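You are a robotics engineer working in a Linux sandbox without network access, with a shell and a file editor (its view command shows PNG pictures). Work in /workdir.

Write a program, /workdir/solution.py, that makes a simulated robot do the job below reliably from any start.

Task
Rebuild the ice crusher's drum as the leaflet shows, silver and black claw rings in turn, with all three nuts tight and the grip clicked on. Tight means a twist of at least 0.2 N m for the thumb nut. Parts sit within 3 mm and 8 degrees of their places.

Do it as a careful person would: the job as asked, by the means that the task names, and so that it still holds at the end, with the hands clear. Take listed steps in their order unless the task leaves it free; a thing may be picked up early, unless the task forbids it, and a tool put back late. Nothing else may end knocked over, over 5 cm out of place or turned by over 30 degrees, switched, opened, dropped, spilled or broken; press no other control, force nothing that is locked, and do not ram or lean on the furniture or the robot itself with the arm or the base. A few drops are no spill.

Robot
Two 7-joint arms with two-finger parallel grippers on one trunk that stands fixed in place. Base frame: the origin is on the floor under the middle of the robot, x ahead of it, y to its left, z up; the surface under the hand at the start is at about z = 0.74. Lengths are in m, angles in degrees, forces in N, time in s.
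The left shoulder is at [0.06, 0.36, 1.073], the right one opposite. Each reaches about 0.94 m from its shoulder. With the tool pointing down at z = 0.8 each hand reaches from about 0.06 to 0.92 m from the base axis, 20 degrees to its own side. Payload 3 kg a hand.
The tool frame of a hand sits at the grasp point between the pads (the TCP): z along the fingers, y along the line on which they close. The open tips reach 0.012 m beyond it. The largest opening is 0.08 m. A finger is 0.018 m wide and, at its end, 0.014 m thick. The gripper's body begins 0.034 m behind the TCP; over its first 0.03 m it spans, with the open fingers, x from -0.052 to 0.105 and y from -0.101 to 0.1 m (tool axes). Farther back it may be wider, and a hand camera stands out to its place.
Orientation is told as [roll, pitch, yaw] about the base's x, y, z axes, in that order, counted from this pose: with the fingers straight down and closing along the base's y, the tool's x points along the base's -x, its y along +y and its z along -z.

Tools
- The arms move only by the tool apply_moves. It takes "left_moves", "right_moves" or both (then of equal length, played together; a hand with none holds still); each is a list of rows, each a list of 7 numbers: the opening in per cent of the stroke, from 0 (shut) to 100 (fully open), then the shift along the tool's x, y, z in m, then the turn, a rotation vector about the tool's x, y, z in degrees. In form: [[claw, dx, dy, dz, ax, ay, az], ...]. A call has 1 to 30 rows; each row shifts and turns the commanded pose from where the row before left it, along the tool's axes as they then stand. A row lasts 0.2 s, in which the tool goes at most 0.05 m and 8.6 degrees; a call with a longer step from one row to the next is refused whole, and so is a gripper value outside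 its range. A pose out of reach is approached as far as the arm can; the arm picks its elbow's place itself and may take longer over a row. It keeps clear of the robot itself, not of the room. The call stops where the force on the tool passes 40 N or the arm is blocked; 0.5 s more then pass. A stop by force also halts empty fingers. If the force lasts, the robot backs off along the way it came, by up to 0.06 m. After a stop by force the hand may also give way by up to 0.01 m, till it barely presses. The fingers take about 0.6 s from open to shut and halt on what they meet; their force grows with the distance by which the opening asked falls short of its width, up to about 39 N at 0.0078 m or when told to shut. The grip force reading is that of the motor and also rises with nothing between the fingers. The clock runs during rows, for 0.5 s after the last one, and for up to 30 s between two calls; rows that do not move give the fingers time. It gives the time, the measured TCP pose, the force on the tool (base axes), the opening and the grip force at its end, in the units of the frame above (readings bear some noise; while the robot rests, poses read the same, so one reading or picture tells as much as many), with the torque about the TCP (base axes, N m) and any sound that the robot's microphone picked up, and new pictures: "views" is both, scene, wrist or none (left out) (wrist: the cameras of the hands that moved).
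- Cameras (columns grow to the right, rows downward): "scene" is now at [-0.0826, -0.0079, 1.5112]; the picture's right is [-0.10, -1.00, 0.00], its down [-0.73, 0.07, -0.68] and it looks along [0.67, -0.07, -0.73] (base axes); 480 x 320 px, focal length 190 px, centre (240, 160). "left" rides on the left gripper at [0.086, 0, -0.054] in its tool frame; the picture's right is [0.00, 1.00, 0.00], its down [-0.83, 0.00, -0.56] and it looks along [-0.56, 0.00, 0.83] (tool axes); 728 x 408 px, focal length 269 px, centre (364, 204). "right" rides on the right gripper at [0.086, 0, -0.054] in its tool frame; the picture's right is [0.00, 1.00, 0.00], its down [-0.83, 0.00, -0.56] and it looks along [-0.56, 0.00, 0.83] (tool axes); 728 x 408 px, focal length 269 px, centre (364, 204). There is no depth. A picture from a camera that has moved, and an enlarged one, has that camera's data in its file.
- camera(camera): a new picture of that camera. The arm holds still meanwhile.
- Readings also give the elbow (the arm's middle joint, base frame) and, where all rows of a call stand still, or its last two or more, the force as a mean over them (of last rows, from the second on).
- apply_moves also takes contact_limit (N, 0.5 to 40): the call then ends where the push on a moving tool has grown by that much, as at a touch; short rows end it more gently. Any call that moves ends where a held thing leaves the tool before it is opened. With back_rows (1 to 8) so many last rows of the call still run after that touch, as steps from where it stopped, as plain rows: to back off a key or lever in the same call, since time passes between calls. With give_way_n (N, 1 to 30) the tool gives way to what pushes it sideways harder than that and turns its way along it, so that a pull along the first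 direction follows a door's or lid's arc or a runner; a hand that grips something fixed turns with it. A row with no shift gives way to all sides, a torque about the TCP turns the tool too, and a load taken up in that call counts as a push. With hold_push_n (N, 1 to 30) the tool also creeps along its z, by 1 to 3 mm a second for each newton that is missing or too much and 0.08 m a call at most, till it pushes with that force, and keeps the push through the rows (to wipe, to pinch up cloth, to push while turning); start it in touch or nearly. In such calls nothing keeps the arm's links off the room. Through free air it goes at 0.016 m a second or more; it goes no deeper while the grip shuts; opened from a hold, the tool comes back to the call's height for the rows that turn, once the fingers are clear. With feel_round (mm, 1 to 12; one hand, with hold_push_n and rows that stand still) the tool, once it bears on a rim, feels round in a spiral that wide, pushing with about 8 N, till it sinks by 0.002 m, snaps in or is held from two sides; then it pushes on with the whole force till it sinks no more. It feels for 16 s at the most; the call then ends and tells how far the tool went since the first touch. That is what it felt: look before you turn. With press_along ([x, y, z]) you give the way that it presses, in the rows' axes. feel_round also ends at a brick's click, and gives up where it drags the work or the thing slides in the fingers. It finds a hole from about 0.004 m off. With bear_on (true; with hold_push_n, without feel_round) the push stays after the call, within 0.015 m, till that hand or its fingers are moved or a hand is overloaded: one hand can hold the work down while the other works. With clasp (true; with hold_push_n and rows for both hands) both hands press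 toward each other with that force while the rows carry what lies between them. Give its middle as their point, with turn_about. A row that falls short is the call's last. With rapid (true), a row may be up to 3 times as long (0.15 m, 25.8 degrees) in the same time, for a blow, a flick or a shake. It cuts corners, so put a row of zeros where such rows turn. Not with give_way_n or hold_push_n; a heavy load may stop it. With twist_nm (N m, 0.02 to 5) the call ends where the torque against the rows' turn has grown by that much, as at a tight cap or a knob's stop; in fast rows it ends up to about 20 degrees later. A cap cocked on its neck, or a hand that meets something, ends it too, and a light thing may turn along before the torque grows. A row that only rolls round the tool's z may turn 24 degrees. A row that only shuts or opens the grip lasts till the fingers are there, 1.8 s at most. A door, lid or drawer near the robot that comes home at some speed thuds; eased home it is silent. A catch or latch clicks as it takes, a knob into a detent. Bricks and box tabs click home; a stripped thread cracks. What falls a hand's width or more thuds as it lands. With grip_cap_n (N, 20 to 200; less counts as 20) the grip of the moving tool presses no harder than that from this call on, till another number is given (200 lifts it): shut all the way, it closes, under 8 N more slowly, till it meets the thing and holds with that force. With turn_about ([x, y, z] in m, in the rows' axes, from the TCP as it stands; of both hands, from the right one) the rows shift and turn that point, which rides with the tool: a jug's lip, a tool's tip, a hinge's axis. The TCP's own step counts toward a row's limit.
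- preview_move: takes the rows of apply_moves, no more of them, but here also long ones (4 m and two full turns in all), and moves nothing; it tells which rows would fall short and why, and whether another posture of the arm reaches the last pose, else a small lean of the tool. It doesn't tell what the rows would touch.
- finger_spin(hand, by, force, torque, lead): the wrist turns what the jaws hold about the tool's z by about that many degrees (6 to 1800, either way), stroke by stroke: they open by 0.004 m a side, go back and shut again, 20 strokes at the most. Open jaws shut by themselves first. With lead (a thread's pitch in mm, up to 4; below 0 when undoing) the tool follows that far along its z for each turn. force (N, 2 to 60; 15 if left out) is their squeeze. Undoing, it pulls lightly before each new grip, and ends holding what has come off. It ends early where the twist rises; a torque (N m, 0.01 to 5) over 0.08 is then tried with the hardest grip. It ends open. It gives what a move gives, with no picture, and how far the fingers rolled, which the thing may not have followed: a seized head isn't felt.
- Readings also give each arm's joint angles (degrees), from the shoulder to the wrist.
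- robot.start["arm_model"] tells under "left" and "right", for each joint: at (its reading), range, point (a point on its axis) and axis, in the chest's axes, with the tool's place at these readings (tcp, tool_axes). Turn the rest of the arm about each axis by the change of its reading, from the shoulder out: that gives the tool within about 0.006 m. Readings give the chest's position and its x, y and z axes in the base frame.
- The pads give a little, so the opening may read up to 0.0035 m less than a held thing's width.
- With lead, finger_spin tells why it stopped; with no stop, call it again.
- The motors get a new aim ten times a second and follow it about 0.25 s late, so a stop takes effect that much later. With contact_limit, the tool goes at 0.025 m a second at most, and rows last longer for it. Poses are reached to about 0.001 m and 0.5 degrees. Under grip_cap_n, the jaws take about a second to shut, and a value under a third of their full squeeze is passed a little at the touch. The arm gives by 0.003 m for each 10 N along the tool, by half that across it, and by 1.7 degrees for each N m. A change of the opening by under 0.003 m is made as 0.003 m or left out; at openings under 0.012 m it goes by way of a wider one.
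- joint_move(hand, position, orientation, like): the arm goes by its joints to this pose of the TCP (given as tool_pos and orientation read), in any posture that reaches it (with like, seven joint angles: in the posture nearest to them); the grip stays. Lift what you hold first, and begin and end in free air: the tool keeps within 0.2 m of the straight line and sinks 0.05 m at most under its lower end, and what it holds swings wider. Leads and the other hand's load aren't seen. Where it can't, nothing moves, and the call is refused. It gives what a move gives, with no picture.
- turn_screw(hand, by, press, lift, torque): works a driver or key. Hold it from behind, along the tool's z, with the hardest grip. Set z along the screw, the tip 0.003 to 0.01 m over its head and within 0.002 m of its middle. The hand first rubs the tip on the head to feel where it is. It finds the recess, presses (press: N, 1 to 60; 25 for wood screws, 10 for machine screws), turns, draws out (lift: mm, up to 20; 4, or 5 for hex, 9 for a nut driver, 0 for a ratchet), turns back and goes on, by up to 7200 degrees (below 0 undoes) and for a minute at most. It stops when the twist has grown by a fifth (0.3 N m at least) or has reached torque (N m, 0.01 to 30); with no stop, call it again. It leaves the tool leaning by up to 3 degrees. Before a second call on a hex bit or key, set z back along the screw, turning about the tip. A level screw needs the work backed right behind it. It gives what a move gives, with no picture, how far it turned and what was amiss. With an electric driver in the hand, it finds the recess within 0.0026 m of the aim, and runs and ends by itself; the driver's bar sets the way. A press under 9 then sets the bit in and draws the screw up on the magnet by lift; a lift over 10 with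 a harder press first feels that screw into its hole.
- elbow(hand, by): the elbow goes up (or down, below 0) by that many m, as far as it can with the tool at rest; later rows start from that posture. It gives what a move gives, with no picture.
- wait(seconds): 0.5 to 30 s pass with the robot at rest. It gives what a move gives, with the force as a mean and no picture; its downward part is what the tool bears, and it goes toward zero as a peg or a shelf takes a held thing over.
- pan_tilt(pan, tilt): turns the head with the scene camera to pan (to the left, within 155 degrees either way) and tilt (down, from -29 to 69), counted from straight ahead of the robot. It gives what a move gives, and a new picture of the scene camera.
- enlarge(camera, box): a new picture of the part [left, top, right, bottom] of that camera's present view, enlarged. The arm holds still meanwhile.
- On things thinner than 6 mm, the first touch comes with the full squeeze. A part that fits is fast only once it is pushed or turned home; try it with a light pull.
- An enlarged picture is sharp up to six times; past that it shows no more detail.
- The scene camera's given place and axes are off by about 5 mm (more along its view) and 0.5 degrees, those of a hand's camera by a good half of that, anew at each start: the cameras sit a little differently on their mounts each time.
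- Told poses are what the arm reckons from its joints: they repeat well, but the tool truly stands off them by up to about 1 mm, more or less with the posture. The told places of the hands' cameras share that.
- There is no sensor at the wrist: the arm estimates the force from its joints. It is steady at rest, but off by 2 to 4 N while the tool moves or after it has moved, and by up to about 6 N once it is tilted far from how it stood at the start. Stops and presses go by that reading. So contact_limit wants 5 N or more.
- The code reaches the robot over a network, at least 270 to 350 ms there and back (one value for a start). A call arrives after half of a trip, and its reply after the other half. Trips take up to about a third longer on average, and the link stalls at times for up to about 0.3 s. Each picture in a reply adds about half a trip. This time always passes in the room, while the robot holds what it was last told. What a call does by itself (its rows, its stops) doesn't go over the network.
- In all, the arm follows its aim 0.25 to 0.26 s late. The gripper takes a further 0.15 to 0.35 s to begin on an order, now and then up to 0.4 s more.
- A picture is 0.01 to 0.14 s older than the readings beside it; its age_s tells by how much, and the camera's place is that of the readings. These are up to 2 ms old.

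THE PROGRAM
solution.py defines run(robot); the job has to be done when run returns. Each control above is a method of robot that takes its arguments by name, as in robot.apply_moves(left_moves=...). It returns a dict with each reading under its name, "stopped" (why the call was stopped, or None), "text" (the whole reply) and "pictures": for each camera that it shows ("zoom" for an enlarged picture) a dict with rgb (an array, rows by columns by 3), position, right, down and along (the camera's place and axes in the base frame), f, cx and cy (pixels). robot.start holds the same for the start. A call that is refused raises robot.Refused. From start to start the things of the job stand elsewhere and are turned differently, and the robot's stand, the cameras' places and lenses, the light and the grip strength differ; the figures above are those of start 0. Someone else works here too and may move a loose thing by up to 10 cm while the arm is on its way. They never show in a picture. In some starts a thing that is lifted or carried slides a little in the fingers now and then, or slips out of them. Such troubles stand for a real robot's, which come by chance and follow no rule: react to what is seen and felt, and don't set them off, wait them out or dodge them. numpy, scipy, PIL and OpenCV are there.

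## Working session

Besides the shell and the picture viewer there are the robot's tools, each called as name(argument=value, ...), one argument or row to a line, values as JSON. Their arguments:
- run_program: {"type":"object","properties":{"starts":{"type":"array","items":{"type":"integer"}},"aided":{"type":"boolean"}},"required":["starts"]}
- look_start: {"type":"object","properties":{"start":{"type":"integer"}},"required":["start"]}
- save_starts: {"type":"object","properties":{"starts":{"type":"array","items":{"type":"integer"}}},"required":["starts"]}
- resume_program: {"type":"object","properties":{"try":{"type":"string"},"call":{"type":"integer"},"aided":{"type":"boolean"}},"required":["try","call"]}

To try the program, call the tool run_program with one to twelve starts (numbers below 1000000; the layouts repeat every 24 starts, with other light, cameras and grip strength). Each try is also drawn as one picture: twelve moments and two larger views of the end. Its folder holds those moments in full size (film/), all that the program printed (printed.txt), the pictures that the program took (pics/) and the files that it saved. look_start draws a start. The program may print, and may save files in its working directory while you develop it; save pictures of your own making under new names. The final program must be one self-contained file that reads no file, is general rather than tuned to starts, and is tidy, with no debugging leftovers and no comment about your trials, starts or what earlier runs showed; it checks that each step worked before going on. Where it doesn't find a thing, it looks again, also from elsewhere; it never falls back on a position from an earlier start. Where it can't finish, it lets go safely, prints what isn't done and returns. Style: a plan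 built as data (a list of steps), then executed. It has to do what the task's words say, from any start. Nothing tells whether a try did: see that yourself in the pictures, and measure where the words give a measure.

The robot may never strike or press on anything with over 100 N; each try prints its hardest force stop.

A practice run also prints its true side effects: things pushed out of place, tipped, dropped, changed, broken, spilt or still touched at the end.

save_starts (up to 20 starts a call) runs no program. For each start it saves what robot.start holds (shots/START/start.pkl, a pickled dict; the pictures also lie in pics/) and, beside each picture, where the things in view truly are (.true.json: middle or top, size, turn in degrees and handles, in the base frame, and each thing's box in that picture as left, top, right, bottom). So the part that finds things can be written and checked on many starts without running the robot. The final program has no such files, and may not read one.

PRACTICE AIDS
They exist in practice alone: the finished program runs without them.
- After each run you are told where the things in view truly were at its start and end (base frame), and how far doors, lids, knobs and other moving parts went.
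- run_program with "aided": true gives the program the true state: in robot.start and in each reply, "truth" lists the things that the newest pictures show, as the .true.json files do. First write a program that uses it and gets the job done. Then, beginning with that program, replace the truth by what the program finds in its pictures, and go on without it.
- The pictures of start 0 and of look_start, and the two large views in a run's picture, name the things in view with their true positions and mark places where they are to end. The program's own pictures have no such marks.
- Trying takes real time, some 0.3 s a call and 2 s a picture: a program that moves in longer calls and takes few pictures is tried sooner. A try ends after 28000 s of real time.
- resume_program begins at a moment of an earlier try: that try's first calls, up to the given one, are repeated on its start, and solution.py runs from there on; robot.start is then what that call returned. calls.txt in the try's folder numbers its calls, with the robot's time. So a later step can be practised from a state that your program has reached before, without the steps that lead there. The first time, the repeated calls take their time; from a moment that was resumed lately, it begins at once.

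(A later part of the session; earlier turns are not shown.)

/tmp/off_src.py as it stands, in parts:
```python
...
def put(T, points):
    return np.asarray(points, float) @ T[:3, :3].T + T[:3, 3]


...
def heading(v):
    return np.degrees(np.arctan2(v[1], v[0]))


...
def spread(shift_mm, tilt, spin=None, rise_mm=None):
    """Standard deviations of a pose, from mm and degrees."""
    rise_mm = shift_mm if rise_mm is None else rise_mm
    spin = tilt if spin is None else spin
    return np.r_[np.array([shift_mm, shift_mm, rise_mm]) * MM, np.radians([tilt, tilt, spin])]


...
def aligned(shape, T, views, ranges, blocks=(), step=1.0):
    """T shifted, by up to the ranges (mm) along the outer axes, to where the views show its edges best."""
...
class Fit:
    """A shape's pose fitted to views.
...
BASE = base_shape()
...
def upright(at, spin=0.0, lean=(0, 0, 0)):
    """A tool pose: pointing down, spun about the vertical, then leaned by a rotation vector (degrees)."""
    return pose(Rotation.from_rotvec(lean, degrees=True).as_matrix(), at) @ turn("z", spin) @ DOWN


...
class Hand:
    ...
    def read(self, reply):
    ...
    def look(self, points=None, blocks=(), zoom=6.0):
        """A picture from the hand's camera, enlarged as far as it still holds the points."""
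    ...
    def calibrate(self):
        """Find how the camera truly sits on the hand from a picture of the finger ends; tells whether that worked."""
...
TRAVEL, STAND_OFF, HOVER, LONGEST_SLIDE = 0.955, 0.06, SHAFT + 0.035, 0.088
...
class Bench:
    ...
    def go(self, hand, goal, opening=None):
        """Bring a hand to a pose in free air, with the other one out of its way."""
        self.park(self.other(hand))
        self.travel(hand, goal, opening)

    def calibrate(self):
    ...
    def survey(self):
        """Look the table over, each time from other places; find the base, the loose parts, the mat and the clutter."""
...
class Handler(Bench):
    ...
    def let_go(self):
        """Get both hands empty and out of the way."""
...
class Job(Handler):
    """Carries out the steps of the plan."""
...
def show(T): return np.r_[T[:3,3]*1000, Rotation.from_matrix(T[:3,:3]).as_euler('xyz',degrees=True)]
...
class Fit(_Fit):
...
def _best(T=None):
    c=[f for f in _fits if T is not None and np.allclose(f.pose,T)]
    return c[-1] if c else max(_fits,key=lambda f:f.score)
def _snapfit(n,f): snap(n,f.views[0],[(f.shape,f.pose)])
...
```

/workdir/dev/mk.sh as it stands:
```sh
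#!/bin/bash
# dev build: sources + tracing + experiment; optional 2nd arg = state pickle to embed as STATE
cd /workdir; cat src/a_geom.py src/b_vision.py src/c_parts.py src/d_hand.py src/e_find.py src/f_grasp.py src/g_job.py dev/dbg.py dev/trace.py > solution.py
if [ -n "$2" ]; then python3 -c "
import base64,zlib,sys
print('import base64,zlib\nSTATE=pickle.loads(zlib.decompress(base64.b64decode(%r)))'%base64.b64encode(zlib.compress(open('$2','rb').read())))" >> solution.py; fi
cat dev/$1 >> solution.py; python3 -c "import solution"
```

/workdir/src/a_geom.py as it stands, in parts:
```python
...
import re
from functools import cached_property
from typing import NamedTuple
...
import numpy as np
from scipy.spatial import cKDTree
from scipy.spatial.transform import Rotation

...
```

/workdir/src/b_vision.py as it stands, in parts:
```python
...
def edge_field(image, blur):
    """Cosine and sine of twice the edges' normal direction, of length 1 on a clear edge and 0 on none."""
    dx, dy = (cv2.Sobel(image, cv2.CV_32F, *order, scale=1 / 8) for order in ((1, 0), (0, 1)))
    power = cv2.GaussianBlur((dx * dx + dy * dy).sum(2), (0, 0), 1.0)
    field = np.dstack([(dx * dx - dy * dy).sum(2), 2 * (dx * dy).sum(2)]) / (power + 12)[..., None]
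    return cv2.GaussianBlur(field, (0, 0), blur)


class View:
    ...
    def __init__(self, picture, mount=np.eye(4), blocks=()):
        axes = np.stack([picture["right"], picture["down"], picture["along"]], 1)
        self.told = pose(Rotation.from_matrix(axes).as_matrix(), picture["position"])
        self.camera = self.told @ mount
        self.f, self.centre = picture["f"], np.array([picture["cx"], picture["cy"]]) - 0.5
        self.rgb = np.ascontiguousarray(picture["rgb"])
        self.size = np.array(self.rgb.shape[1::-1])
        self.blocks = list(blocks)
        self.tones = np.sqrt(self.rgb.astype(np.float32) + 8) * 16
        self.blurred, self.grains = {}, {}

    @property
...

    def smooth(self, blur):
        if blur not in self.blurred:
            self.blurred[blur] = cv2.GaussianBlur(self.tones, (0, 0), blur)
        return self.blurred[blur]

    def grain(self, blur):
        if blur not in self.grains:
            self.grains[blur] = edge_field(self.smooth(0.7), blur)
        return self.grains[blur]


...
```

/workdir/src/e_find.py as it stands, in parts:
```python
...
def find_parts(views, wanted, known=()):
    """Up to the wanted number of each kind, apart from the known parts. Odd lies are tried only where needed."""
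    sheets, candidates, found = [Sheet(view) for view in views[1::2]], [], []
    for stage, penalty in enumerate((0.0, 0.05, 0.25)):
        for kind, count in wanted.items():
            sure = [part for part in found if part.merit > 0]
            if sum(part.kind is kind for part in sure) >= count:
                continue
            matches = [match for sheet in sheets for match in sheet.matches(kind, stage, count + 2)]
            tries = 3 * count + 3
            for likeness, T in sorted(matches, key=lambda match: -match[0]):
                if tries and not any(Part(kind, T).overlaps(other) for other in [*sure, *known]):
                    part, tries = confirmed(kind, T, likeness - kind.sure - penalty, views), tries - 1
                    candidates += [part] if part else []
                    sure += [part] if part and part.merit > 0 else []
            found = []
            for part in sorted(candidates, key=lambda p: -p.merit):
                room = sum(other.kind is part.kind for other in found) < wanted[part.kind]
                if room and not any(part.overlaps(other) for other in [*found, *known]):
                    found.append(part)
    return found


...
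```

```bash
cd /workdir && cat dev/dbg.py dev/trace.py dev/p.sh dev/e3.py dev/t23.py dev/mont.py dev/lib2.py; ls runs; free -m; nproc; df -h /workdir | tail -1
```

```text
import pickle, time
np.set_printoptions(precision=2, suppress=True, linewidth=170)
def show(T): return np.r_[T[:3,3]*1000, Rotation.from_matrix(T[:3,:3]).as_euler('xyz',degrees=True)]
def overlay(view, items, up=1, blocks=()):
    im=cv2.resize(view.rgb[:,:,::-1],None,fx=up,fy=up,interpolation=cv2.INTER_CUBIC)
    for shape,T in items:
        e=Edges(shape,T,view,0.0004,blocks,most=600); m=e.misses(T)[0]
        for p,k in zip(e.pixels,m):
            cv2.circle(im,tuple(np.round(((p+0.5)*up-0.5)*16).astype(int)),12,(0,255,0) if abs(k)<max(1,0.00022*e.scale) else (0,0,255),-1,cv2.LINE_AA,4)
    return im
_n=[0]
def snap(name, view, items=(), blocks=()):
    _n[0]+=1; cv2.imwrite('d%03d_%s.jpg'%(_n[0],name), overlay(view, items, 1, blocks))
def extra(r):
    return [l for l in r['text'].split('\n') if not l.startswith(('stops so far','left_','right_','chest','head','time_s','left joints','right joints'))]
def state(h, tag=''):
    print(tag, h.reply['time_s'], show(h.pose@DOWN), 'F', h.force, 'T', h.reply[h.side+'_torque'], 'w %.1f'%(h.width*1000), h.reply[h.side+'_finger_force'], extra(h.reply))
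def corners(shape,T,pad=0.004):
    lo,hi=shape.low-pad,shape.high+pad
    return put(T,[[x,y,z] for x in (lo[0],hi[0]) for y in (lo[1],hi[1]) for z in (lo[2],hi[2])])
def calib_pads(h):
    h.jaws(0.048); P=pads_shape(h.width); v=h.look(put(h.pose,[[0,-.045,0.02],[0,.045,-0.015]])); v.blocks=h.fingers(FINGER_STEM,v.tool)
    T=v.tool@PADS_IN_TOOL; best=None
    for d in [(0,0,0)]+[(x,y,z) for x in(-3,3) for y in(-3,3) for z in(-3,3)]:
        f=Fit(P,nudged(T,np.r_[np.array(d)*MM,0,0,0]),[v],spread(4,0.3),prior=T,most=200)
        if best is None or f.score>best.score: best=f
    h.mount=inv(v.told)@T@inv(best.pose)@v.told
    print('mount',h.side,show(h.mount),best.score); snap('pads',v,[(P,best.pose)])

# ---- tracing (dev only)
_log=[]; _Fit=Fit; _fits=[]
class Fit(_Fit):
    def __init__(s,*a,**k):
        super().__init__(*a,**k); _fits.append(s); del _fits[:-120]
def _now(job): return max(h.reply['time_s'] for h in job.hands)
def _wrap(cls,name,after):
    f=getattr(cls,name)
    def g(self,*a,**k):
        del _fits[:]
        try: r=f(self,*a,**k)
        except Trouble as t:
            if name in ('inspect','in_hand'): after(self,None,*a,**k)
            raise
        after(self,r,*a,**k); return r
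    setattr(cls,name,g)
def _best(T=None):
    c=[f for f in _fits if T is not None and np.allclose(f.pose,T)]
    return c[-1] if c else max(_fits,key=lambda f:f.score)
def _snapfit(n,f): snap(n,f.views[0],[(f.shape,f.pose)])
def _ins(j,r,hand,part,*a):
    f=_best(part.pose); _snapfit('inspect',f); print('  inspect %.2f'%f.score,show(f.pose),'shade %.2f'%part.shade(f.views[0]) if part.kind is RING else '')
def _inh(j,r,hand,shape,held,*a):
    f=_best(); _snapfit('inhand',f); print('  inhand %.2f'%f.score,show(inv(f.views[0].tool@held)@f.pose),'w %.1f'%(hand.width*1000))
def _fb(j,r,step,hand,*a):
    for sh in (BASE,CRANK.shape):
        c=[f for f in _fits if f.shape is sh]
        if c: f=max(c,key=lambda f:f.score); _snapfit('base',f); print('  base %.2f'%f.score,show(f.pose))
def _ck(j,r,step,hand,seat,*a):
    f=_best(r); _snapfit('check',f); print('  check %.2f'%f.score,show(inv(seat)@f.pose))
def _po(j,r,step,hand,*a): print('  on post at %.1f'%((step.seat[2,3]+(inv(r[0])@r[1])[2,3])*1000))
def _pa(j,r,step,*a):
    pass
def _ch(j,r,step,*a):
    part,hand,g,o=r; T=part.pose@g.tool; sp,ln=spin_and_lean(T)
    print('%.0fs %s: %s at'%(_now(j),step.name,hand.side),T[:3,3]*1000,'spin %.0f'%sp,ln[:2],'in part',g.tool[:3,3]*1000,'lean',g.lean,'open %.0f'%(o*1000),'crowd %.1f'%crowding(T,o,j.hazards(part)))
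def _sv(j,r,*a,**k):
    print('survey %.0fs'%_now(j),show(j.base),' '.join('%s%s:%d'%(p.kind.name[:4],'S' if p.shape is SILVER else '',p.merit*100) for p in j.loose))
    im=np.full((640,1200,3),255,np.uint8); px=lambda p:(int((0.6-p[1])*1000),int((1.0-p[0])*1000))
    for p in j.mat: cv2.circle(im,px(p),1,(255,230,210),-1)
    for p in j.clutter[np.argsort(j.clutter[:,2])]: cv2.circle(im,px(p),3,cv2.applyColorMap(np.uint8([[min(255,(p[2]-0.74)*1500)]]),cv2.COLORMAP_TURBO)[0,0].tolist(),-1)
    for q in j.loose+j.built():
        for p in q.points(): cv2.circle(im,px(p),1,(150,150,150) if q.shape is SILVER else (0,0,0),-1)
    _n[0]+=1; cv2.imwrite('d%03d_map.jpg'%_n[0],im)
def _cal(h,r): f=_best(); _snapfit('pads',f); print('mount',h.side,show(h.mount),'%.2f'%f.score)
for n,a in (('inspect',_ins),('in_hand',_inh),('find_seat',_fb),('on_post',_ck),('put_on',_po),('partner',_pa),('choose',_ch),('survey',_sv)): _wrap(next(c for c in Job.__mro__ if n in vars(c)),n,a)
_wrap(Hand,'calibrate',_cal)
_calls=[0]; _read=Hand.read
def _rd(h,reply):
    _read(h,reply)
    if reply.get('stopped') and 'fingers rolled' not in reply['text'] or 'thud' in reply['text'] or 'heard' in reply['text'] or 'crack' in reply['text']:
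        print('   !',h.side[0],'%.0fs'%reply['time_s'],h.pose[:3,3]*1000,'F',h.force,'w %.1f'%(h.width*1000),' '.join(extra(reply))[:260])
    return reply
Hand.read=_rd
_fp=find_parts
def find_parts(views,*a,**k):
    _n[0]+=1; pickle.dump([(v.rgb,v.camera,v.told,v.f,v.centre) for v in views],open('d%03d_views.pkl'%_n[0],'wb')); return _fp(views,*a,**k)
def save_state(j,tag):
    S=dict(surveys=j.surveys,base=j.base,done=len(j.done),mat=j.mat.astype(np.float32),clutter=j.clutter.astype(np.float32),loose=[(p.kind.name,p.pose,p.shape is SILVER) for p in j.loose],
      hands=[{k:v for k,v in vars(h).items() if k not in('robot','reply')} for h in j.hands],t=_now(j))
    pickle.dump(S,open('state_%s.pkl'%tag,'wb'))
def load_state(robot,S):
    j=Job.__new__(Job); j.hands=[]; j.surveys=S.get('surveys',1); KN={s.kind.name:s.kind for s in PLAN}
    for d in S['hands']:
        h=Hand.__new__(Hand); h.clicked=False; vars(h).update(d); h.robot=robot; h.rest=upright((0.40, 0.42 * h.sign, 1.03)); h.reply={'time_s':S['t']}; j.hands.append(h)
    j.base,j.done,j.mat,j.clutter,j.loose=S['base'],PLAN[:S['done']],S['mat'].astype(float),S['clutter'].astype(float),[]
    for n,T,sv in S['loose']:
        p=Part(KN[n],T); p.shape=SILVER if sv else p.shape; j.loose.append(p)
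    return j
_mv=Hand.move
def _move(h,*goals,**k):
    r=_mv(h,*goals,**k)
    if r=='it fell short': print('   ! short',h.side[0],'%.0fs'%h.reply['time_s'],show(h.pose@DOWN),'goal',show(goals[-1]@DOWN),h.joints,' '.join(extra(h.reply))[:400])
    return r
Hand.move=_move
_push=Hand.push
def _pu(h,n,*a,**k):
    z=h.pose[:3,3]*1000; _push(h,n,*a,**k); print('   push',n,k,z,'->',h.pose[:3,3]*1000,h.force,' '.join(extra(h.reply))[:200])
Hand.push=_pu
_spin=Hand.spin
def _sp(h,*a):
    r=_spin(h,*a); print('   spin %.0fs'%h.reply['time_s'],h.pose[:3,3]*1000,h.reply[h.side+'_torque'],' '.join(extra(h.reply))[:200]); return r
Hand.spin=_sp
_do=Job.do
def _d(j,step): _do(j,step); save_state(j,'%02d'%len(j.done))
Job.do=_d
import warnings; warnings.simplefilter('ignore')
#!/bin/bash
# p.sh RUN START : compact print of a run's log
sed -e 's/stopped in row [0-9]* ([a-z]* hand): the force on the tool changed by as much as was asked; the commanded pose now lies on the row.s line, as far along as the tool got/TOUCH/' -e 's/  */ /g' /workdir/runs/$(printf %03d $1)_start$2/printed.txt | cut -c1-${3:-220}
def run(robot):
    job=load_state(robot,STATE)
    try:
        for step in PLAN[len(job.done):]: job.do(step)
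    except Trouble as t: print('STOPPED',t)
    job.let_go()
from off import *
import time
j=JOB(14,'13')
Hand.reaches=lambda *a:True; Bench.park=lambda *a:None
names=[s.name for s in PLAN]
for name,lies in (('grip',[90]),('bush',[180,90,45]),('first rod nut',[30,45,60,90]),('silver ring 1',[180,158]),('black ring 2',[180]),('comb 1',[0,180,'y90']),('top plate',[180]),('crank',[90])):
    k=names.index(name); step=PLAN[k]; j.done=PLAN[:k]
    for lie in lies:
        T=turn('z',20)@(turn('x',lie) if lie!='y90' else turn('y',90)); T=shift(0.6,0.2,0.752-put(T,step.shape.points)[:,2].min())@T
        p=Part(step.kind,T,step.shape); j.loose=[p]; t=time.time(); print('==',name,lie)
        try: j.choose(step,[p])
        except Trouble as e: print(e)
        print('   t %.1f'%(time.time()-t))
import cv2,numpy as np,sys
def mont(files,out,cols=2,flip=False,scale=1):
    ims=[cv2.imread(f) if isinstance(f,str) else f for f in files]
    H=max(i.shape[0] for i in ims); W=max(i.shape[1] for i in ims)
    o=[]
    for i in ims:
        if flip: i=i[::-1,::-1]
        c=np.zeros((H,W,3),np.uint8); c[:i.shape[0],:i.shape[1]]=i; o.append(c)
    while len(o)%cols: o.append(np.zeros((H,W,3),np.uint8))
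    m=np.vstack([np.hstack(o[i:i+cols]) for i in range(0,len(o),cols)])
    if scale!=1: m=cv2.resize(m,None,fx=scale,fy=scale,interpolation=cv2.INTER_AREA if scale<1 else cv2.INTER_CUBIC)
    cv2.imwrite(out,m)
if __name__=='__main__':
    a=sys.argv[1:]; flip='-f' in a; a=[x for x in a if x!='-f']
    cols=2; scale=1
    for x in list(a):
        if x.startswith('-c'): cols=int(x[2:]); a.remove(x)
        if x.startswith('-s'): scale=float(x[2:]); a.remove(x)
    mont(a,'/workdir/dev/m.png',cols,flip,scale)
import pickle,sys,glob,time
sys.path.insert(0,'/workdir/dev')
import os
for f in ('a_geom','b_vision','c_parts','d_hand','e_find'):
    if os.path.exists(f'/workdir/src/{f}.py'): exec(compile(open(f'/workdir/src/{f}.py').read(),f,'exec'))
exec(open('/workdir/dev/dbg.py').read())
from mont import mont
from tr import things
def SV(s): return pickle.load(open(f'/workdir/runs/009_start{s}/survey.pkl','rb'))
NAMES={'black claw ring':RING,'silver claw ring':RING,'comb piece':COMB,'top plate':PLATE,'thumb nut':NUT,'brass bush':BUSH,'crank arm':CRANK}
def views_of(s):
    d=SV(s); V={}
    for k,p in d.items():
        if 'pad' in k: continue
        v=View(p,pickle.load(open('/workdir/dev/mounts.pkl','rb'))[int(s),k[0]]); v.tool=v.told@inv(CAMERA_IN_TOOL); v.blocks=[(FINGER,v.tool@turn('z',a)@shift(y=p['w']/2)) for a in (0,180)]; v.side=k[0]; V[k]=v
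    return V
def true_pose(t):
    sh=SILVER if t['name'].startswith('silver') else NAMES[t['name']].shape; R=turn('z',t['yaw'])
    return sh,shift(*(np.array(t['centre'])-put(R,sh.middle)))@R
002_start1
003_start0
004_start0
005_start0
006_start0
007_start0
008_start0
009_start0
009_start1
009_start10
009_start11
009_start2
009_start3
009_start4
009_start5
009_start6
009_start7
009_start8
009_start9
010_start4
011_start4
012_start4
013_start4
014_start4
015_start4
016_start4
017_start4
018_start4
019_start4
020_start0
020_start1
020_start2
020_start3
020_start5
020_start6
020_start7
020_start8
021_start5
022_start5
               total        used        free      shared  buff/cache   available
Mem:            3984         341        3506          13         360        3643
Swap:              0           0           0
2
/dev/vda        252G  3.4G   78G   5% /
```

View /workdir/start0/pics/000_scene.png

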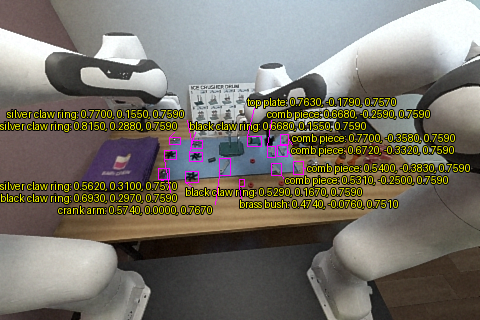

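```bash
cd /workdir/dev && sed -i 's/^from off import \*/from off import *; import off; _fp=off._fp/' t25.py && python3 t25.py 1
```

```text
start (10.8828125, 10.9140625)
import (121.37109375, 121.09765625)
views (191.93359375, 191.72265625)
found 20 (708.99609375, 841.72265625) 46.051607847213745
mat (709.7421875, 841.72265625)
clutter (716.65625, 864.0078125) 49.300360679626465
[('top plate', np.float64(0.43)), ('bush', np.float64(0.37)), ('comb', np.float64(0.36)), ('comb', np.float64(0.34)), ('ring', np.float64(0.33)), ('ring', np.float64(0.33)), ('ring', np.float64(0.31)), ('ring', np.float64(0.29)), ('crank', np.float64(0.27)), ('nut', np.float64(0.26)), ('comb', np.float64(0.25)), ('nut', np.float64(0.22)), ('comb', np.float64(0.22)), ('ring', np.float64(0.22)), ('base', np.float64(0.22)), ('ring', np.float64(0.21)), ('comb', np.float64(0.21)), ('grip', np.float64(0.03)), ('comb', np.float64(-0.2)), ('nut', np.float64(-0.32))]
```

```bash
cd /workdir && dev/p.sh 20 0 150 | grep -v -E "^ (inspect|inhand|base|check) 0\.[6-9]" | head -150
```

```text
mount left [ 0.72 -0.63 2.78 0.02 0.04 -0.28] 0.67
mount right [ 3.78 0.94 4.69 -0.09 -0.11 -0.14] 0.84
survey 54s [708.29 -35.94 765.88 0.12 0.09 -90.19] nut:47 comb:37 comb:33 nut:30 ringS:25 comb:25 comb:22 top :19 nut:14 bush:13 ring:12 cran:10 ringS
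88s silver ring 1: left at [770.72 154.27 770.96] spin -51 [0.07 0.16] in part [ 0. 0. 18.5] lean 0 open 38 crowd 0.0
 on post at 87.8
119s comb 1: right at [ 560.1 -249.9 767.7] spin 24 [-0.08 -0.05] in part [ 0. 27. 15.] lean 0 open 28 crowd 0.0
 on post at 90.8
147s black ring 2: left at [668.76 153.95 770.45] spin -42 [ 0.04 -0.01] in part [ 0. 0. 18.5] lean 0 open 38 crowd 0.0
 inspect 0.04 [663.66 149.39 752.04 -3.93 3.21 45.67] shade -0.07
black ring 2: the ring is not where it was seen
 check 0.28 [-0.04 0.22 53.55 -0.95 -0.15 -0.85]
survey 204s [707.45 -36.05 765.85 0. 0. -90.04] nut:53 comb:33 cran:28 top :19 nut:18 ring:18 comb:17 comb:15 bush:7 comb:7 ring:7 comb:6 ringS:5 grip
237s black ring 2: left at [529.45 166.53 770.51] spin -76 [0.07 0.06] in part [ 0. 0. 18.5] lean 0 open 38 crowd 0.0
 ! l 249s [529.7 166.5 819.8] F [-1.3 -0.7 -1.1] w 0.0 stopped in row 3 (left hand): the held thing left the tool; the commanded pose is now the measu
black ring 2: the ring has left the fingers
 check 0.27 [-0.03 0.07 53.41 -0.81 -0.26 -1.13]
survey 301s [707.88 -36.16 765.83 0. 0. -90.03] comb:40 top :35 nut:32 nut:32 comb:22 comb:22 comb:19 nut:10 ringS:9 ring:8 cran:7 grip:3 comb:1 ring:
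334s black ring 2: left at [530.79 166.34 769.32] spin -74 [0.05 0.03] in part [ 0. 0. 18.5] lean 0 open 38 crowd 0.0
 on post at 87.8
365s comb 2: right at [ 751.41 -272.4 765.55] spin 4 [-0.09 0.14] in part [ 0. -22. 14.] lean 0 open 28 crowd 0.0
 on post at 91.7
395s silver ring 3: left at [815.39 288.57 770.62] spin 92 [0.14 0.81] in part [ 0. 0. 18.5] lean 0 open 38 crowd 0.0
 on post at 87.5
432s comb 3: right at [ 645.83 -270.21 766.07] spin -2 [-0.29 -0.13] in part [ 0. -22. 14.] lean 0 open 28 crowd 0.0
 on post at 90.9
460s black ring 4: left at [704.53 112.17 770.4 ] spin -45 [0.13 0.05] in part [ 0. 0. 18.5] lean 0 open 38 crowd 0.0
 on post at 87.3
492s comb 4: right at [ 693.73 -317.92 766.69] spin 10 [-2.41 14.74] in part [ -0. -24.07 14.73] lean 15 open 28 crowd 0.0
 ! r 518s [686.7 -84.7 885.9] F [ 2. -1.3 0.4] w 16.4 TOUCH
 push 10 {} [686.7 -84.7 885.9] -> [687. -84.3 885.8] [ 2.2 -2.7 8.5] 
 ! r 522s [687.1 -84.2 885.5] F [ 1.5 0.1 -0.9] w 16.4 TOUCH
 push 8 {'twist_nm': 0.4} [687.1 -84.2 885.5] -> [686.1 -82.5 858.7] [-0.8 5.8 1.7] 
 on post at 60.2
silver ring 5: no ring for it is to be seen
 check 0.26 [ 0.19 -0.27 4.87 0.02 -0.2 0.39]
survey 592s [707.47 -36.11 765.67 0. 0. -90.04] nut:46 nut:28 comb:24 top :20 nut:17 cran:12 comb:8 ringS:5 bush:4 grip:3 ring:-2
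625s silver ring 5: left at [561.73 309. 769.12] spin 75 [11.82 -5.46] in part [-2. 3.46 18.43] lean 30 open 38 crowd 1.0
 ! short l 634s [561.8 309.9 771.5 -4.4 -11.6 76.1] goal [561.35 309.94 768.64 -4.26 -11.54 76.11] [ 6.2 27.1 -2.5 135.2 -40.4 14.7 118.6] 
 ! short l 635s [562. 309.9 771.3 -4.1 -11.4 76. ] goal [561.35 309.94 768.64 -4.26 -11.54 76.11] [ 7.3 27.2 -3.3 135.2 -38.1 14.7 116.7] 
 ! l 641s [563.4 289. 963.6] F [-1. -0.6 -0.7] w 0.0 heard: thud stopped in row 5 (left hand): the held thing left the tool; the commanded pose is now
silver ring 5: the left hand was stopped on its way: stopped in row 5 (left hand): the held thing left the tool; the commanded pose is now the measure
 check 0.23 [-0.06 0.12 7.88 0.15 -0.19 0.31]
survey 696s [707.49 -36.29 765.74 0. 0. -90.01] nut:51 cran:28 ringS:22 nut:22 comb:17 top :16 comb:11 grip:6 bush:3 nut:3 ring:-4
730s silver ring 5: left at [560.57 302.43 771.74] spin 75 [-0.2 -0.18] in part [ 0. 0. 19.5] lean 0 open 38 crowd 0.2
 on post at 86.2
767s comb 5: right at [ 538.59 -372.61 766.04] spin -83 [ 0.11 -0.02] in part [ 0. 0. 14.] lean 0 open 80 crowd 0.0
 on post at 82.3
802s black ring 6: left at [692.88 296.22 771.9 ] spin 77 [ 0.05 -0.06] in part [ 0. 0. 19.5] lean 0 open 38 crowd 0.6
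 on post at 86.5
839s comb 6: right at [ 746.36 -359.2 768.62] spin -30 [ 7.62 12.99] in part [ 0. -19.54 16.18] lean 15 open 23 crowd 2.7
 on post at 94.4
864s top plate: right at [ 732.64 -208.23 766.18] spin -0 [ 0.09 -0.01] in part [ 47. -30. 14.5] lean 0 open 30 crowd 0.5
 on post at 84.9
891s bush: right at [477.06 -77.91 755.5 ] spin 164 [ 4.18 14.27] in part [ 2.38 0.64 -2.68] lean 165 open 35 crowd 1.9
 ! l 965s [708.4 -36.5 878.8] F [-2.2 -0.4 0.4] w 27.3 TOUCH
 on post at 100.4
 ! l 976s [709.1 -36.1 885.6] F [-2.1 -0.3 2.2] w 16.4 TOUCH
 ! l 978s [708.8 -36.5 885.5] F [-1.2 -0.5 3.1] w 16.4 TOUCH
 ! l 981s [710.3 -36.7 885.5] F [-2.1 0.4 6.1] w 16.4 stopped in row 10 (left hand): the force on the tool passed its limit at 45 N (the readings are 
989s first rod nut: right at [ 453.5 -272.74 753.3 ] spin 61 [0.17 0.04] in part [ 0. 0. 14.] lean 0 open 39 crowd 0.0
 ! r 1014s [736.7 -85.3 884.4] F [ 1.8 -0.6 1. ] w 25.4 TOUCH
 push 10 {} [736.7 -85.3 884.4] -> [737. -84.1 880.4] [ 0.6 1.6 10.9] 
 ! r 1018s [737. -84.1 880.4] F [ 2.1 -0.4 2.4] w 25.4 TOUCH
 on post at 101.3
 spin 1083s [738.1 -82.3 876.7] [-0.19, 0.2, -0.17] fingers rolled: 1060.0 strokes: 7
 spin 1146s [738.2 -82. 874.4] [-0.13, -0.03, -0.17] fingers rolled: 900.0 strokes: 6
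 spin 1169s [738.6 -81.8 874.4] [0.04, -0.06, -0.05] fingers rolled: 18.0 strokes: 2 stopped: the twist at the wrist rose to the torque asked for
 spin 1203s [737.3 -81.8 874.5] [-0.03, 0.04, -0.15] fingers rolled: 450.0 strokes: 4
1205s second rod nut: right at [ 601.51 -149.99 767. ] spin 68 [-0.06 0.18] in part [ 0. 0. 14.] lean 0 open 39 crowd 0.0
 ! r 1232s [676.4 -85.5 883.5] F [2.3 0.6 0.8] w 26.0 TOUCH
 push 10 {} [676.4 -85.5 883.5] -> [676.4 -84.5 880.1] [-1.3 0.3 10.1] 
 ! r 1235s [676.4 -84.5 880. ] F [ 1.9 -0.7 0.9] w 26.0 TOUCH
 on post at 101.4
 spin 1300s [677.2 -82.6 876.9] [0.06, 0.3, -0.11] fingers rolled: 1060.0 strokes: 7
 spin 1362s [677.2 -82.5 874.3] [-0.11, 0.09, -0.24] fingers rolled: 910.0 strokes: 6
 spin 1386s [677.2 -83. 874.6] [-0.05, 0.1, -0.17] fingers rolled: 32.0 strokes: 2 stopped: the twist at the wrist rose to the torque asked for
 spin 1418s [677.5 -82.5 874.6] [0.12, 0.19, -0.25] fingers rolled: 270.0 strokes: 4 stopped: it turns too hard, or the strokes slip, at about 0.57 N 
1426s crank: left at [621.47 72.64 765.98] spin -71 [-0.06 0.05] in part [ 0.85 3.19 12. ] lean 90 open 34 crowd 0.0
 ! l 1435s [622. 72.3 768.2] F [-1.5 -0.7 1.3] w 34.1 TOUCH
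 ! l 1436s [622.4 72.6 768.2] F [-1.4 -0.5 1. ] w 34.4 TOUCH
crank: the fingers did not get hold of the part
 check 0.14 [ 0.33 0.11 6.39 -0.06 0.34 1.18]
survey 1493s [707.09 -36.75 765.75 0. 0. -90.77] nut:15 cran:9 grip:0
1526s crank: left at [628.39 57.38 766.62] spin -71 [2.98 4.17] in part [-1.29 -4.83 12. ] lean 90 open 34 crowd 0.0
1530s crank: left at [627.77 56.81 770.42] spin -71 [-1.86 5.15] in part [-1.94 7.24 29. ] lean 90 open 34 crowd 0.0
 ! l 1550s [606.1 164.2 770.2] F [-2.5 -1.4 -0.9] w 20.8 TOUCH
1558s crank: right at [542.27 17.95 765.82] spin -30 [-0.16 -0.05] in part [ 0. 0. 14.] lean 0 open 36 crowd 0.0
 on post at 108.7
 check 0.52 [ 0.48 -0.72 0.92 -0.48 -0.03 0.03]
1586s thumb nut: right at [ 456.74 -121.2 754.27] spin 70 [0.02 0.11] in part [ 0. 0. 14.] lean 0 open 39 crowd 0.0
 ! r 1608s [706.9 -39.4 916.9] F [1.6 0.7 0.4] w 26.0 TOUCH
 push 10 {} [706.9 -39.4 916.9] -> [707.2 -37.7 912.1] [3.3 4.1 4.1] 
 ! r 1611s [707.2 -37.7 912.1] F [2.8 1.8 1.9] w 26.0 TOUCH
 on post at 132.7
 spin 1676s [707.9 -35.4 909.1] [0.11, 0.13, -0.16] fingers rolled: 1060.0 strokes: 7
 spin 1738s [707.7 -35.6 906.1] [-0.2, 0.09, -0.15] fingers rolled: 900.0 strokes: 6
 spin 1764s [707.9 -35.8 905.2] [-0.06, 0.21, -0.04] fingers rolled: 136.0 strokes: 3 stopped: the twist at the wrist rose to the torque asked for
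 spin 1807s [708.2 -35. 905.3] [0.02, -0.07, -0.12] fingers rolled: 450.0 strokes: 4
1815s grip: left at [588.02 165.06 767.81] spin 0 [-2.49 -0.05] in part [-1.29 4.83 12. ] lean 90 open 34 crowd 0.0
1819s grip: left at [603.53 164.59 769.63] spin -0 [ 5.4 -15.43] in part [-3.62 6.27 27.06] lean 105 open 34 crowd 0.0
 ! l 1847s [602.9 162.6 772.1] F [-1.7 -1.1 0.6] w 33.8 TOUCH
 ! l 1848s [603. 162.5 772.1] F [-1.9 -1.1 -0.3] w 33.8 TOUCH
grip: the fingers did not get hold of the part
 base 0.56 [707.94 -36.98 766.21 0.25 -0.13 -90.25]
 check 0.12 [-0.15 -0.11 0.83 0.34 -0.77 0.51]
survey 1899s [707.67 -36.83 766.22 0. 0. -90.25] grip:2
1933s grip: left at [589.2 164.24 767.25] spin -0 [5.51 0.76] in part [ 1.29 -4.83 12. ] lean 90 open 29 crowd 0.0
1937s grip: left at [603.8 164.46 769.07] spin -0 [ 6.33 -15.54] in part [-0. -7.24 27.06] lean 105 open 34 crowd 0.0
1957s grip: left at [588.83 165.01 765.42] spin 0 [ 0.19 -0.4 ] in part [-0.85 -3.19 12. ] lean 90 open 34 crowd 0.0
 ! r 2020s [709.8 43.7 919.3] F [0.6 0.2 2.8] w 20.5 TOUCH
 on post at 118.8
 ! r 2030s [710.3 42.7 937.3] F [0.8 2.8 2. ] w 0.0 TOUCH
 ! r 2033s [710.4 42.8 936. ] F [3.2 1.6 2.4] w 0.0 heard: snap TOUCH
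The drum is rebuilt.
```

```bash
cd /workdir && dev/p.sh 20 0 130 | grep -A6 -E "nut: (right|left)"; for s in 0 2 3 5 8; do echo == $s; dev/p.sh 20 $s 130 | grep -E "^ base|^survey|s (silver|black|comb|top|bush|first|second|crank|thumb|grip).*: (left|right)|^mount" | awk '/: (left|right) at/{for(i=1;i<=NF;i++){if($i=="spin")sp=$(i+1); if($i=="left"||$i=="right")h=$i}; next} {print h,sp,$0}' | cut -c1-80 | head -28; done
```

```text
989s first rod nut: right at [ 453.5 -272.74 753.3 ] spin 61 [0.17 0.04] in part [ 0. 0. 14.] lean 0 open 39 crowd 0.0
 inspect 0.75 [ 453. -273.76 739.75 -0.42 0.17 -0.43] 
 inhand 0.86 [ 1.57 1.69 0.14 0.34 0. -0.1 ] w 25.4
 base 0.78 [707.23 -37.23 765.07 -0.14 -0.14 -90. ]
 ! r 1014s [736.7 -85.3 884.4] F [ 1.8 -0.6 1. ] w 25.4 TOUCH
 push 10 {} [736.7 -85.3 884.4] -> [737. -84.1 880.4] [ 0.6 1.6 10.9] 
 ! r 1018s [737. -84.1 880.4] F [ 2.1 -0.4 2.4] w 25.4 TOUCH
--
1205s second rod nut: right at [ 601.51 -149.99 767. ] spin 68 [-0.06 0.18] in part [ 0. 0. 14.] lean 0 open 39 crowd 0.0
 inspect 0.73 [ 601.26 -151.52 751.41 -0.66 0.21 -11.04] 
 inhand 0.78 [ 1.2 2.23 0.55 0.43 -0.41 -1.54] w 26.0
 base 0.71 [706.93 -37.25 765.06 -0.21 -0.08 -90.19]
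 ! r 1232s [676.4 -85.5 883.5] F [2.3 0.6 0.8] w 26.0 TOUCH
 push 10 {} [676.4 -85.5 883.5] -> [676.4 -84.5 880.1] [-1.3 0.3 10.1] 
 ! r 1235s [676.4 -84.5 880. ] F [ 1.9 -0.7 0.9] w 26.0 TOUCH
--
1586s thumb nut: right at [ 456.74 -121.2 754.27] spin 70 [0.02 0.11] in part [ 0. 0. 14.] lean 0 open 39 crowd 0.0
 inspect 0.70 [ 456.11 -122.4 739.9 -0.4 0.46 7.19] 
 inhand 0.82 [ 1.14 1.58 0.73 0.27 -0.19 1.25] w 26.0
 base 0.68 [706.9 -37.37 765.8 -0.14 -0.02 -90.61]
 ! r 1608s [706.9 -39.4 916.9] F [1.6 0.7 0.4] w 26.0 TOUCH
 push 10 {} [706.9 -39.4 916.9] -> [707.2 -37.7 912.1] [3.3 4.1 4.1] 
 ! r 1611s [707.2 -37.7 912.1] F [2.8 1.8 1.9] w 26.0 TOUCH
== 0
  mount left [ 0.72 -0.63 2.78 0.02 0.04 -0.28] 0.67
  mount right [ 3.78 0.94 4.69 -0.09 -0.11 -0.14] 0.84
  survey 54s [708.29 -35.94 765.88 0.12 0.09 -90.19] nut:47 comb:37 comb:33 nut:
left -51  base 0.73 [707.97 -36. 766.15 0.1 -0.14 -89.66]
right 24  base 0.85 [707.55 -36.21 765.87 -0.03 0.02 -90.03]
left -42  base 0.85 [707.53 -35.91 765.87 0.07 0.13 -90.04]
left -42 survey 204s [707.45 -36.05 765.85 0. 0. -90.04] nut:53 comb:33 cran:28 
left -76  base 0.87 [707.94 -36.01 765.85 0.05 0.14 -90.03]
left -76 survey 301s [707.88 -36.16 765.83 0. 0. -90.03] comb:40 top :35 nut:32 
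left -74  base 0.76 [707.92 -36.18 766.22 0.07 -0.11 -89.68]
right 4  base 0.79 [707.46 -36.17 765.87 0.01 0.04 -90.07]
left 92  base 0.72 [708.41 -36.13 765.9 0.17 -0.09 -89.69]
right -2  base 0.84 [707.46 -36.08 765.85 -0. 0.02 -90.07]
left -45  base 0.66 [708.16 -35.82 766.61 0.08 -0.15 -89.68]
right 10  base 0.62 [708.67 -37.61 765.34 0.21 -0.43 -89.31]
right 10  base 0.89 [707.53 -36. 765.68 0.06 0.1 -90.04]
right 10 survey 592s [707.47 -36.11 765.67 0. 0. -90.04] nut:46 nut:28 comb:24 t
left 75  base 0.83 [707.51 -36.16 765.76 0.03 0.12 -90.01]
left 75 survey 696s [707.49 -36.29 765.74 0. 0. -90.01] nut:51 cran:28 ringS:22 
left 75  base 0.71 [708.35 -35.9 766.04 0.19 -0.14 -89.68]
right -83  base 0.85 [707.6 -37.45 765.84 -0.05 -0.15 -89.98]
left 77  base 0.68 [708.63 -36.05 765.83 0.2 -0.09 -89.72]
right -30  base 0.68 [707.83 -36.55 766. 0.08 0.01 -90.17]
right -0  base 0.69 [707.21 -36.52 766.02 -0.11 0.03 -90.08]
right 164  base 0.65 [708.21 -35.92 766.73 0.15 -0.02 -89.61]
right 61  base 0.78 [707.23 -37.23 765.07 -0.14 -0.14 -90. ]
right 68  base 0.71 [706.93 -37.25 765.06 -0.21 -0.08 -90.19]
left -71  base 0.81 [707.11 -36.61 765.76 0.02 0.13 -90.77]
== 2
  mount left [-2.47 1.64 5.79 0.05 0.03 -0.25] 0.82
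  mount right [-1.48 1.42 3.14 -0. 0.08 -0.09] 0.78
  survey 55s [708.54 64.41 764.69 0.16 0.02 -90.09] nut:36 top :35 bush:33 ringS
left -52  base 0.85 [708.36 64.54 764.71 0.11 0.02 -89.93]
left -52 survey 142s [708.64 64.35 764.35 0.14 -0.07 -89.97] bush:55 top :36 nut
left -52  base 0.77 [708.67 64.65 764.85 0.17 0. -89.98]
right -5  base 0.75 [707.04 62.83 765.6 0.13 -0.18 -90.15]
left -42  base 0.77 [708.42 64.68 765.15 0.17 -0.02 -89.91]
right 99  base 0.73 [706.87 62.83 765.6 0.13 -0.13 -90.23]
left 65  base 0.75 [708.2 64.63 765.09 0.17 0.01 -90.01]
right -3  base 0.74 [707.08 62.84 765.69 0.06 -0.16 -90.26]
left -52  base 0.75 [708.46 64.47 765.33 0.17 0. -90. ]
right 4  base 0.67 [706.46 62.9 765.89 -0.06 -0.15 -90.3 ]
left 90  base 0.68 [708.22 64.6 765.19 0.17 -0. -89.97]
right 30  base 0.42 [708.77 62.1 764.1 0.28 -0.19 -90.23]
left 86  base 0.76 [708.38 64.66 765.26 0.13 0.07 -90.11]
right -9  base 0.71 [708.16 64.17 765.13 0.16 -0.1 -89.98]
right -9 survey 604s [707.98 64.27 765.14 0. 0. -89.98] bush:59 top :44 comb:19 
right -9  base 0.54 [708.37 62.61 765.36 -0.21 0. -90. ]
right -0  base 0.60 [706.7 62.75 765.64 0.01 -0.2 -90.18]
right 75  base 0.61 [707.36 62.03 765.53 0.09 -0.26 -90.21]
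right 72  base 0.67 [707.34 62.28 765.17 0.2 -0.22 -90.06]
right 73  base 0.57 [706.94 61.84 766.09 -0.17 -0.03 -90.29]
left 176  base 0.68 [707.58 64.37 766.03 -0.01 0.23 -89.9 ]
left 176 survey 1284s [707.59 64.12 766. 0. 0. -89.9 ] cran:18 grip:9 nut:-1
left 174  base 0.72 [708.03 63.77 765.02 -0.14 -0.02 -90. ]
left 174 survey 1396s [708.18 63.79 765.02 0. 0. -90. ] cran:25 nut:5 grip:3
left 174  base 0.74 [708.29 63.77 765.27 -0.03 -0.05 -90.12]
== 3
  mount left [ 0.6 -3.04 -1.78 0.05 0.07 0.13] 0.77
  mount right [ 0.45 -1.51 -7.64 -0.09 -0.13 -0.12] 0.76
  survey 58s [709.01 15.6 764.49 -0.09 0.07 -89.95] bush:36 nut:33 ringS:32 ring
left 43  base 0.85 [708.21 15.21 765.01 -0.08 0.12 -89.87]
left 43 survey 158s [708.82 15.52 764.43 -0.12 0.19 -89.82] ringS:38 top :35 com
left -17  base 0.76 [708.58 15.68 765.27 -0.05 0.15 -89.85]
right -21  base 0.74 [708.44 14.68 765.76 -0.1 -0.04 -90.16]
right -21 survey 289s [708.55 14.72 765.77 0. 0. -90.16] top :41 bush:27 ringS:2
right -18  base 0.75 [708.38 14.62 765.71 -0.28 -0.02 -90.15]
left -28  base 0.73 [708.44 15.93 765.36 -0.04 0.13 -89.86]
right -3  base 0.72 [708.69 14.76 765.53 -0.03 -0.01 -90.21]
left -18  base 0.71 [708.51 15.83 765.42 -0.02 0.09 -89.83]
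right 14  base 0.60 [710.97 14.84 765.34 0.24 -0.03 -90.06]
left -48  base 0.69 [708.93 15.75 765.44 -0. 0.14 -89.86]
left -41  base 0.75 [707.91 15.1 765.32 -0.21 0.03 -89.86]
left 44  base 0.77 [708.63 15.35 765.26 -0.01 0.09 -89.75]
left 44 survey 620s [708.65 15.26 765.25 0. 0. -89.75] nut:35 top :35 ringS:35 b
left -23  base 0.73 [708.85 15.63 765.27 -0.02 0.13 -89.84]
right 20  base 0.69 [708.65 14.81 765.46 -0.3 -0.03 -90.11]
left -66  base 0.76 [708.62 16.24 766. -0.09 0.25 -89.81]
right -33  base 0.39 [709.37 14.61 765.92 -0.15 -0.12 -90.06]
right -0  base 0.73 [708.98 14.74 765.48 -0.2 -0.04 -90.03]
right 1  base 0.62 [708.9 13.72 765.69 -0.35 -0.15 -89.8 ]
right 59  base 0.73 [709.52 14.08 765.14 -0.23 -0.25 -89.99]
right 74  base 0.51 [709.39 12.68 766.53 -0.15 -0.27 -89.82]
right 74  base 0.62 [708.95 15.54 766.04 -0.19 0.02 -89.79]
right 74  base 0.80 [708.8 16.22 765.15 -0.23 0.15 -90.21]
right 74 survey 1503s [709.05 16.06 765.13 0. 0. -90.21] nut:31 cran:21 grip:-7
== 5
  mount left [-0.07 -0.36 0.66 -0.09 -0.07 -0.25] 0.65
  mount right [-4.17 -2.73 -0.06 -0.21 0.06 -0. ] 0.76
  survey 56s [708.28 66.5 766.4 0.17 0.19 -89.77] top :36 bush:35 comb:32 ringS:
left 9  base 0.71 [708.1 65.76 765.72 0.08 -0.18 -89.94]
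right 3  base 0.83 [707.82 66.64 766.17 -0.03 -0.09 -90. ]
left -31  base 0.82 [708.69 65.77 765.39 0.24 -0.12 -89.92]
left -31 survey 217s [708.43 65.9 765.4 0. 0. -89.92] top :46 nut:40 comb:28 com
left -90  base 0.73 [708.38 65.85 765.75 0.04 -0.18 -89.87]
right 4  base 0.83 [708.12 66.92 765.87 -0.03 -0.08 -89.9 ]
left -25  base 0.64 [708.67 65.68 765.6 0.1 -0.14 -89.69]
right -3  base 0.80 [708.44 66.91 765.89 -0.06 -0.09 -89.66]
left -42  base 0.63 [708.85 65.71 765.61 0.1 -0.14 -89.67]
right -34  base 0.64 [710.51 66.7 765.45 0.19 -0.13 -89.59]
left 51  base 0.64 [709.04 65.83 765.51 0.17 -0.1 -89.66]
right -92  base 0.82 [709.59 68.15 765.63 0.08 0.04 -89.58]
left 86  base 0.60 [709.45 66.12 765.29 0.15 -0.03 -89.66]
right -168  base 0.62 [709.39 65.92 765.33 0.16 -0.23 -89.62]
right -168 survey 683s [709.22 66.17 765.36 0. 0. -89.62] top :40 bush:31 nut:23
right -168  base 0.65 [709.54 65.96 765.16 0.23 -0.23 -89.62]
right -168 survey 798s [709.29 66.2 765.19 0. 0. -89.62] bush:43 top :35 nut:14 
right -168  base 0.66 [709.39 65.72 765.33 0.25 -0.25 -89.66]
right -168 survey 920s [709.12 65.98 765.36 0. 0. -89.66] top :37 nut:37 bush:27
right -168  base 0.61 [709.04 65.71 765.62 0.1 -0.23 -89.61]
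right -168 survey 1040s [708.93 65.95 765.65 0. 0. -89.61] top :39 bush:24 nut:2
right -168  base 0.67 [709.17 65.74 765.38 0.17 -0.24 -89.58]
right -168 survey 1165s [708.98 66. 765.41 0. 0. -89.58] top :36 bush:35 cran:14
== 8
  mount left [-1.67 1.02 3.88 -0.13 0.14 -0.13] 0.82
  mount right [ 0.92 -1.17 -0.28 -0.2 -0.13 -0.06] 0.79
  survey 53s [707.29 -84.27 766.76 0.07 -0.04 -89.87] bush:50 top :43 ring:39 co
left 8  base 0.75 [707.29 -84.42 766. 0.02 -0.15 -89.97]
right 116  base 0.73 [706.73 -83.9 765.75 -0.01 -0.11 -89.93]
left -67  base 0.74 [707.46 -84.71 766.01 0.08 -0.1 -89.98]
right 92  base 0.77 [708.82 -83.96 765.52 0.25 -0.14 -89.95]
left 60  base 0.69 [707.27 -84.36 765.84 0.02 -0.14 -89.96]
right 86  base 0.72 [708.61 -83.81 765.32 0.22 -0.15 -90. ]
left -89  base 0.73 [707.25 -84.38 765.75 0.06 -0.1 -89.98]
right 162  base 0.73 [707.4 -83.77 765.2 0.05 -0.15 -89.98]
left 93  base 0.66 [707.48 -84.42 765.94 0.07 -0.09 -90. ]
right 151  base 0.80 [707.8 -84.71 764.87 -0.02 -0.43 -90.03]
left 90  base 0.76 [707.61 -84.13 765.88 0.06 -0.01 -90.04]
right 17  base 0.72 [706.96 -83.92 765.46 -0.04 -0.19 -90.1 ]
right 92  base 0.65 [708.54 -83.85 765.49 0.14 -0.18 -89.92]
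right 42  base 0.74 [707.24 -83.46 765.52 -0.02 -0.05 -90.01]
right 42 survey 609s [707.26 -83.41 765.52 0. 0. -90.01] bush:32 nut:29 cran:21 
right 43  base 0.63 [706.81 -84.96 766.09 -0.16 -0.22 -89.96]
right 93  base 0.60 [708.08 -84.12 765.33 0.13 -0.05 -89.95]
right 93  base 0.67 [706.1 -84.22 765.8 -0.19 -0.18 -90.01]
right 36  base 0.67 [707.53 -84.29 764.57 0.17 -0.14 -89.98]
right 59  base 0.72 [707.42 -84.81 765.18 0.07 -0.39 -89.33]
right -7  base 0.74 [706.71 -84.88 765.88 -0.15 -0.29 -89.36]
right -7  base 0.62 [706.6 -83.68 765.62 0.05 -0.03 -89.37]
```

```bash
cd /workdir && python3 - <<'E'
import re
p='src/a_geom.py'; s=open(p).read()
s=s.replace("from functools import cached_property","from functools import cached_property, lru_cache")
s=s.replace("from scipy.spatial import cKDTree\n","from scipy.optimize import least_squares\nfrom scipy.spatial import cKDTree\n")
open(p,'w').write(s)
p='src/b_vision.py'; s=open(p).read()
s=s.replace("""        self.tones = np.sqrt(self.rgb.astype(np.float32) + 8) * 16
        self.blurred, self.grains = {}, {}
""","")
s=s.replace("""    def smooth(self, blur):
        if blur not in self.blurred:
            self.blurred[blur] = cv2.GaussianBlur(self.tones, (0, 0), blur)
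        return self.blurred[blur]

    def grain(self, blur):
        if blur not in self.grains:
            self.grains[blur] = edge_field(self.smooth(0.7), blur)
        return self.grains[blur]
""","""    @lru_cache(maxsize=12)
    def smooth(self, blur):
        return cv2.GaussianBlur(np.sqrt(self.rgb.astype(np.float32) + 8) * 16, (0, 0), blur)

    @lru_cache(maxsize=12)
    def grain(self, blur):
        return edge_field(self.smooth(0.7), blur)
""")
open(p,'w').write(s)
p='src/e_find.py'; s=open(p).read()
old=s[s.index("    sheets, candidates, found = [Sheet"):s.index("            tries = 3 * count + 3")]
new='''    candidates, found = [], []
    for stage, penalty in enumerate((0.0, 0.05, 0.25)):
        matches = {kind: [] for kind, count in wanted.items()
                   if sum(part.kind is kind and part.merit > 0 for part in found) < count}
        for sheet in map(Sheet, views[1::2]):
            for kind in matches:
                matches[kind] += sheet.matches(kind, stage, wanted[kind] + 2)
        for kind in matches:
            sure = [part for part in found if part.merit > 0]
'''
s=s.replace(old,new).replace("tries = 3 * count + 3","tries = 3 * wanted[kind] + 3").replace("sorted(matches, key=lambda match","sorted(matches[kind], key=lambda match")
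open(p,'w').write(s)
E
cd dev && python3 t25.py 1
```

```text
start (10.88671875, 10.921875)
import (133.65625, 133.3828125)
views (146.51953125, 146.2578125)
found 20 (353.40234375, 353.1640625) 42.90278649330139
mat (345.82421875, 365.48828125)
clutter (361.2265625, 508.59375) 46.16502404212952
[('top plate', np.float64(0.43)), ('bush', np.float64(0.37)), ('comb', np.float64(0.36)), ('comb', np.float64(0.34)), ('ring', np.float64(0.33)), ('ring', np.float64(0.33)), ('ring', np.float64(0.31)), ('ring', np.float64(0.29)), ('crank', np.float64(0.27)), ('nut', np.float64(0.26)), ('comb', np.float64(0.25)), ('nut', np.float64(0.22)), ('comb', np.float64(0.22)), ('ring', np.float64(0.22)), ('base', np.float64(0.22)), ('ring', np.float64(0.21)), ('comb', np.float64(0.21)), ('grip', np.float64(0.03)), ('comb', np.float64(-0.2)), ('nut', np.float64(-0.32))]
```

```bash
cd /workdir && cat > dev/e9.py <<'E'
def run(robot):
    job=Job(robot); out={}
    for hand in job.hands:
        job.go(hand, upright((0.45, 0.22 * hand.sign, 1.0), lean=(0, 20, 0)))
        hand.calibrate(); f=_best(); v=f.views[0]
        out[hand.side]=dict(mount=hand.mount,width=hand.width,pads=(v.rgb,v.told,v.f,v.centre,f.pose),views=[])
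    job.survey(); out['base']=job.base
    for hand in job.hands:
        at=put(job.base,(0.02,0,HOVER+0.02))
        middle=heading(at-hand.shoulder)-45*hand.sign
        for d in (135,90,45,0,-45,-90,-135):
            try: job.go(hand,upright(at,middle+d*hand.sign),0.05)
            except Trouble as t: print(t); continue
            around = put(job.base, [(x, y, z) for x in (-0.06, 0.075) for y in (-0.055, 0.055) for z in (-0.014, 0.14)])
            v=hand.look(around)
            f=Fit(BASE, aligned(BASE, job.base, [v], (4, 4, 0), step=0.5), [v], spread(3, 1.5, 1.5, 3), (1.5, 0.7, 0.4))
            _snapfit('base',f); print(hand.side,d,'%.2f'%f.score,show(f.pose),put(f.pose,(0,0,0.1375))*1000,hand.joints)
            out[hand.side]['views'].append((v.rgb,v.told,v.f,v.centre,hand.width))
    pickle.dump(out,open('cal.pkl','wb'))
    job.let_go()
E
dev/mk.sh e9.py
```

```text
(no output)
```

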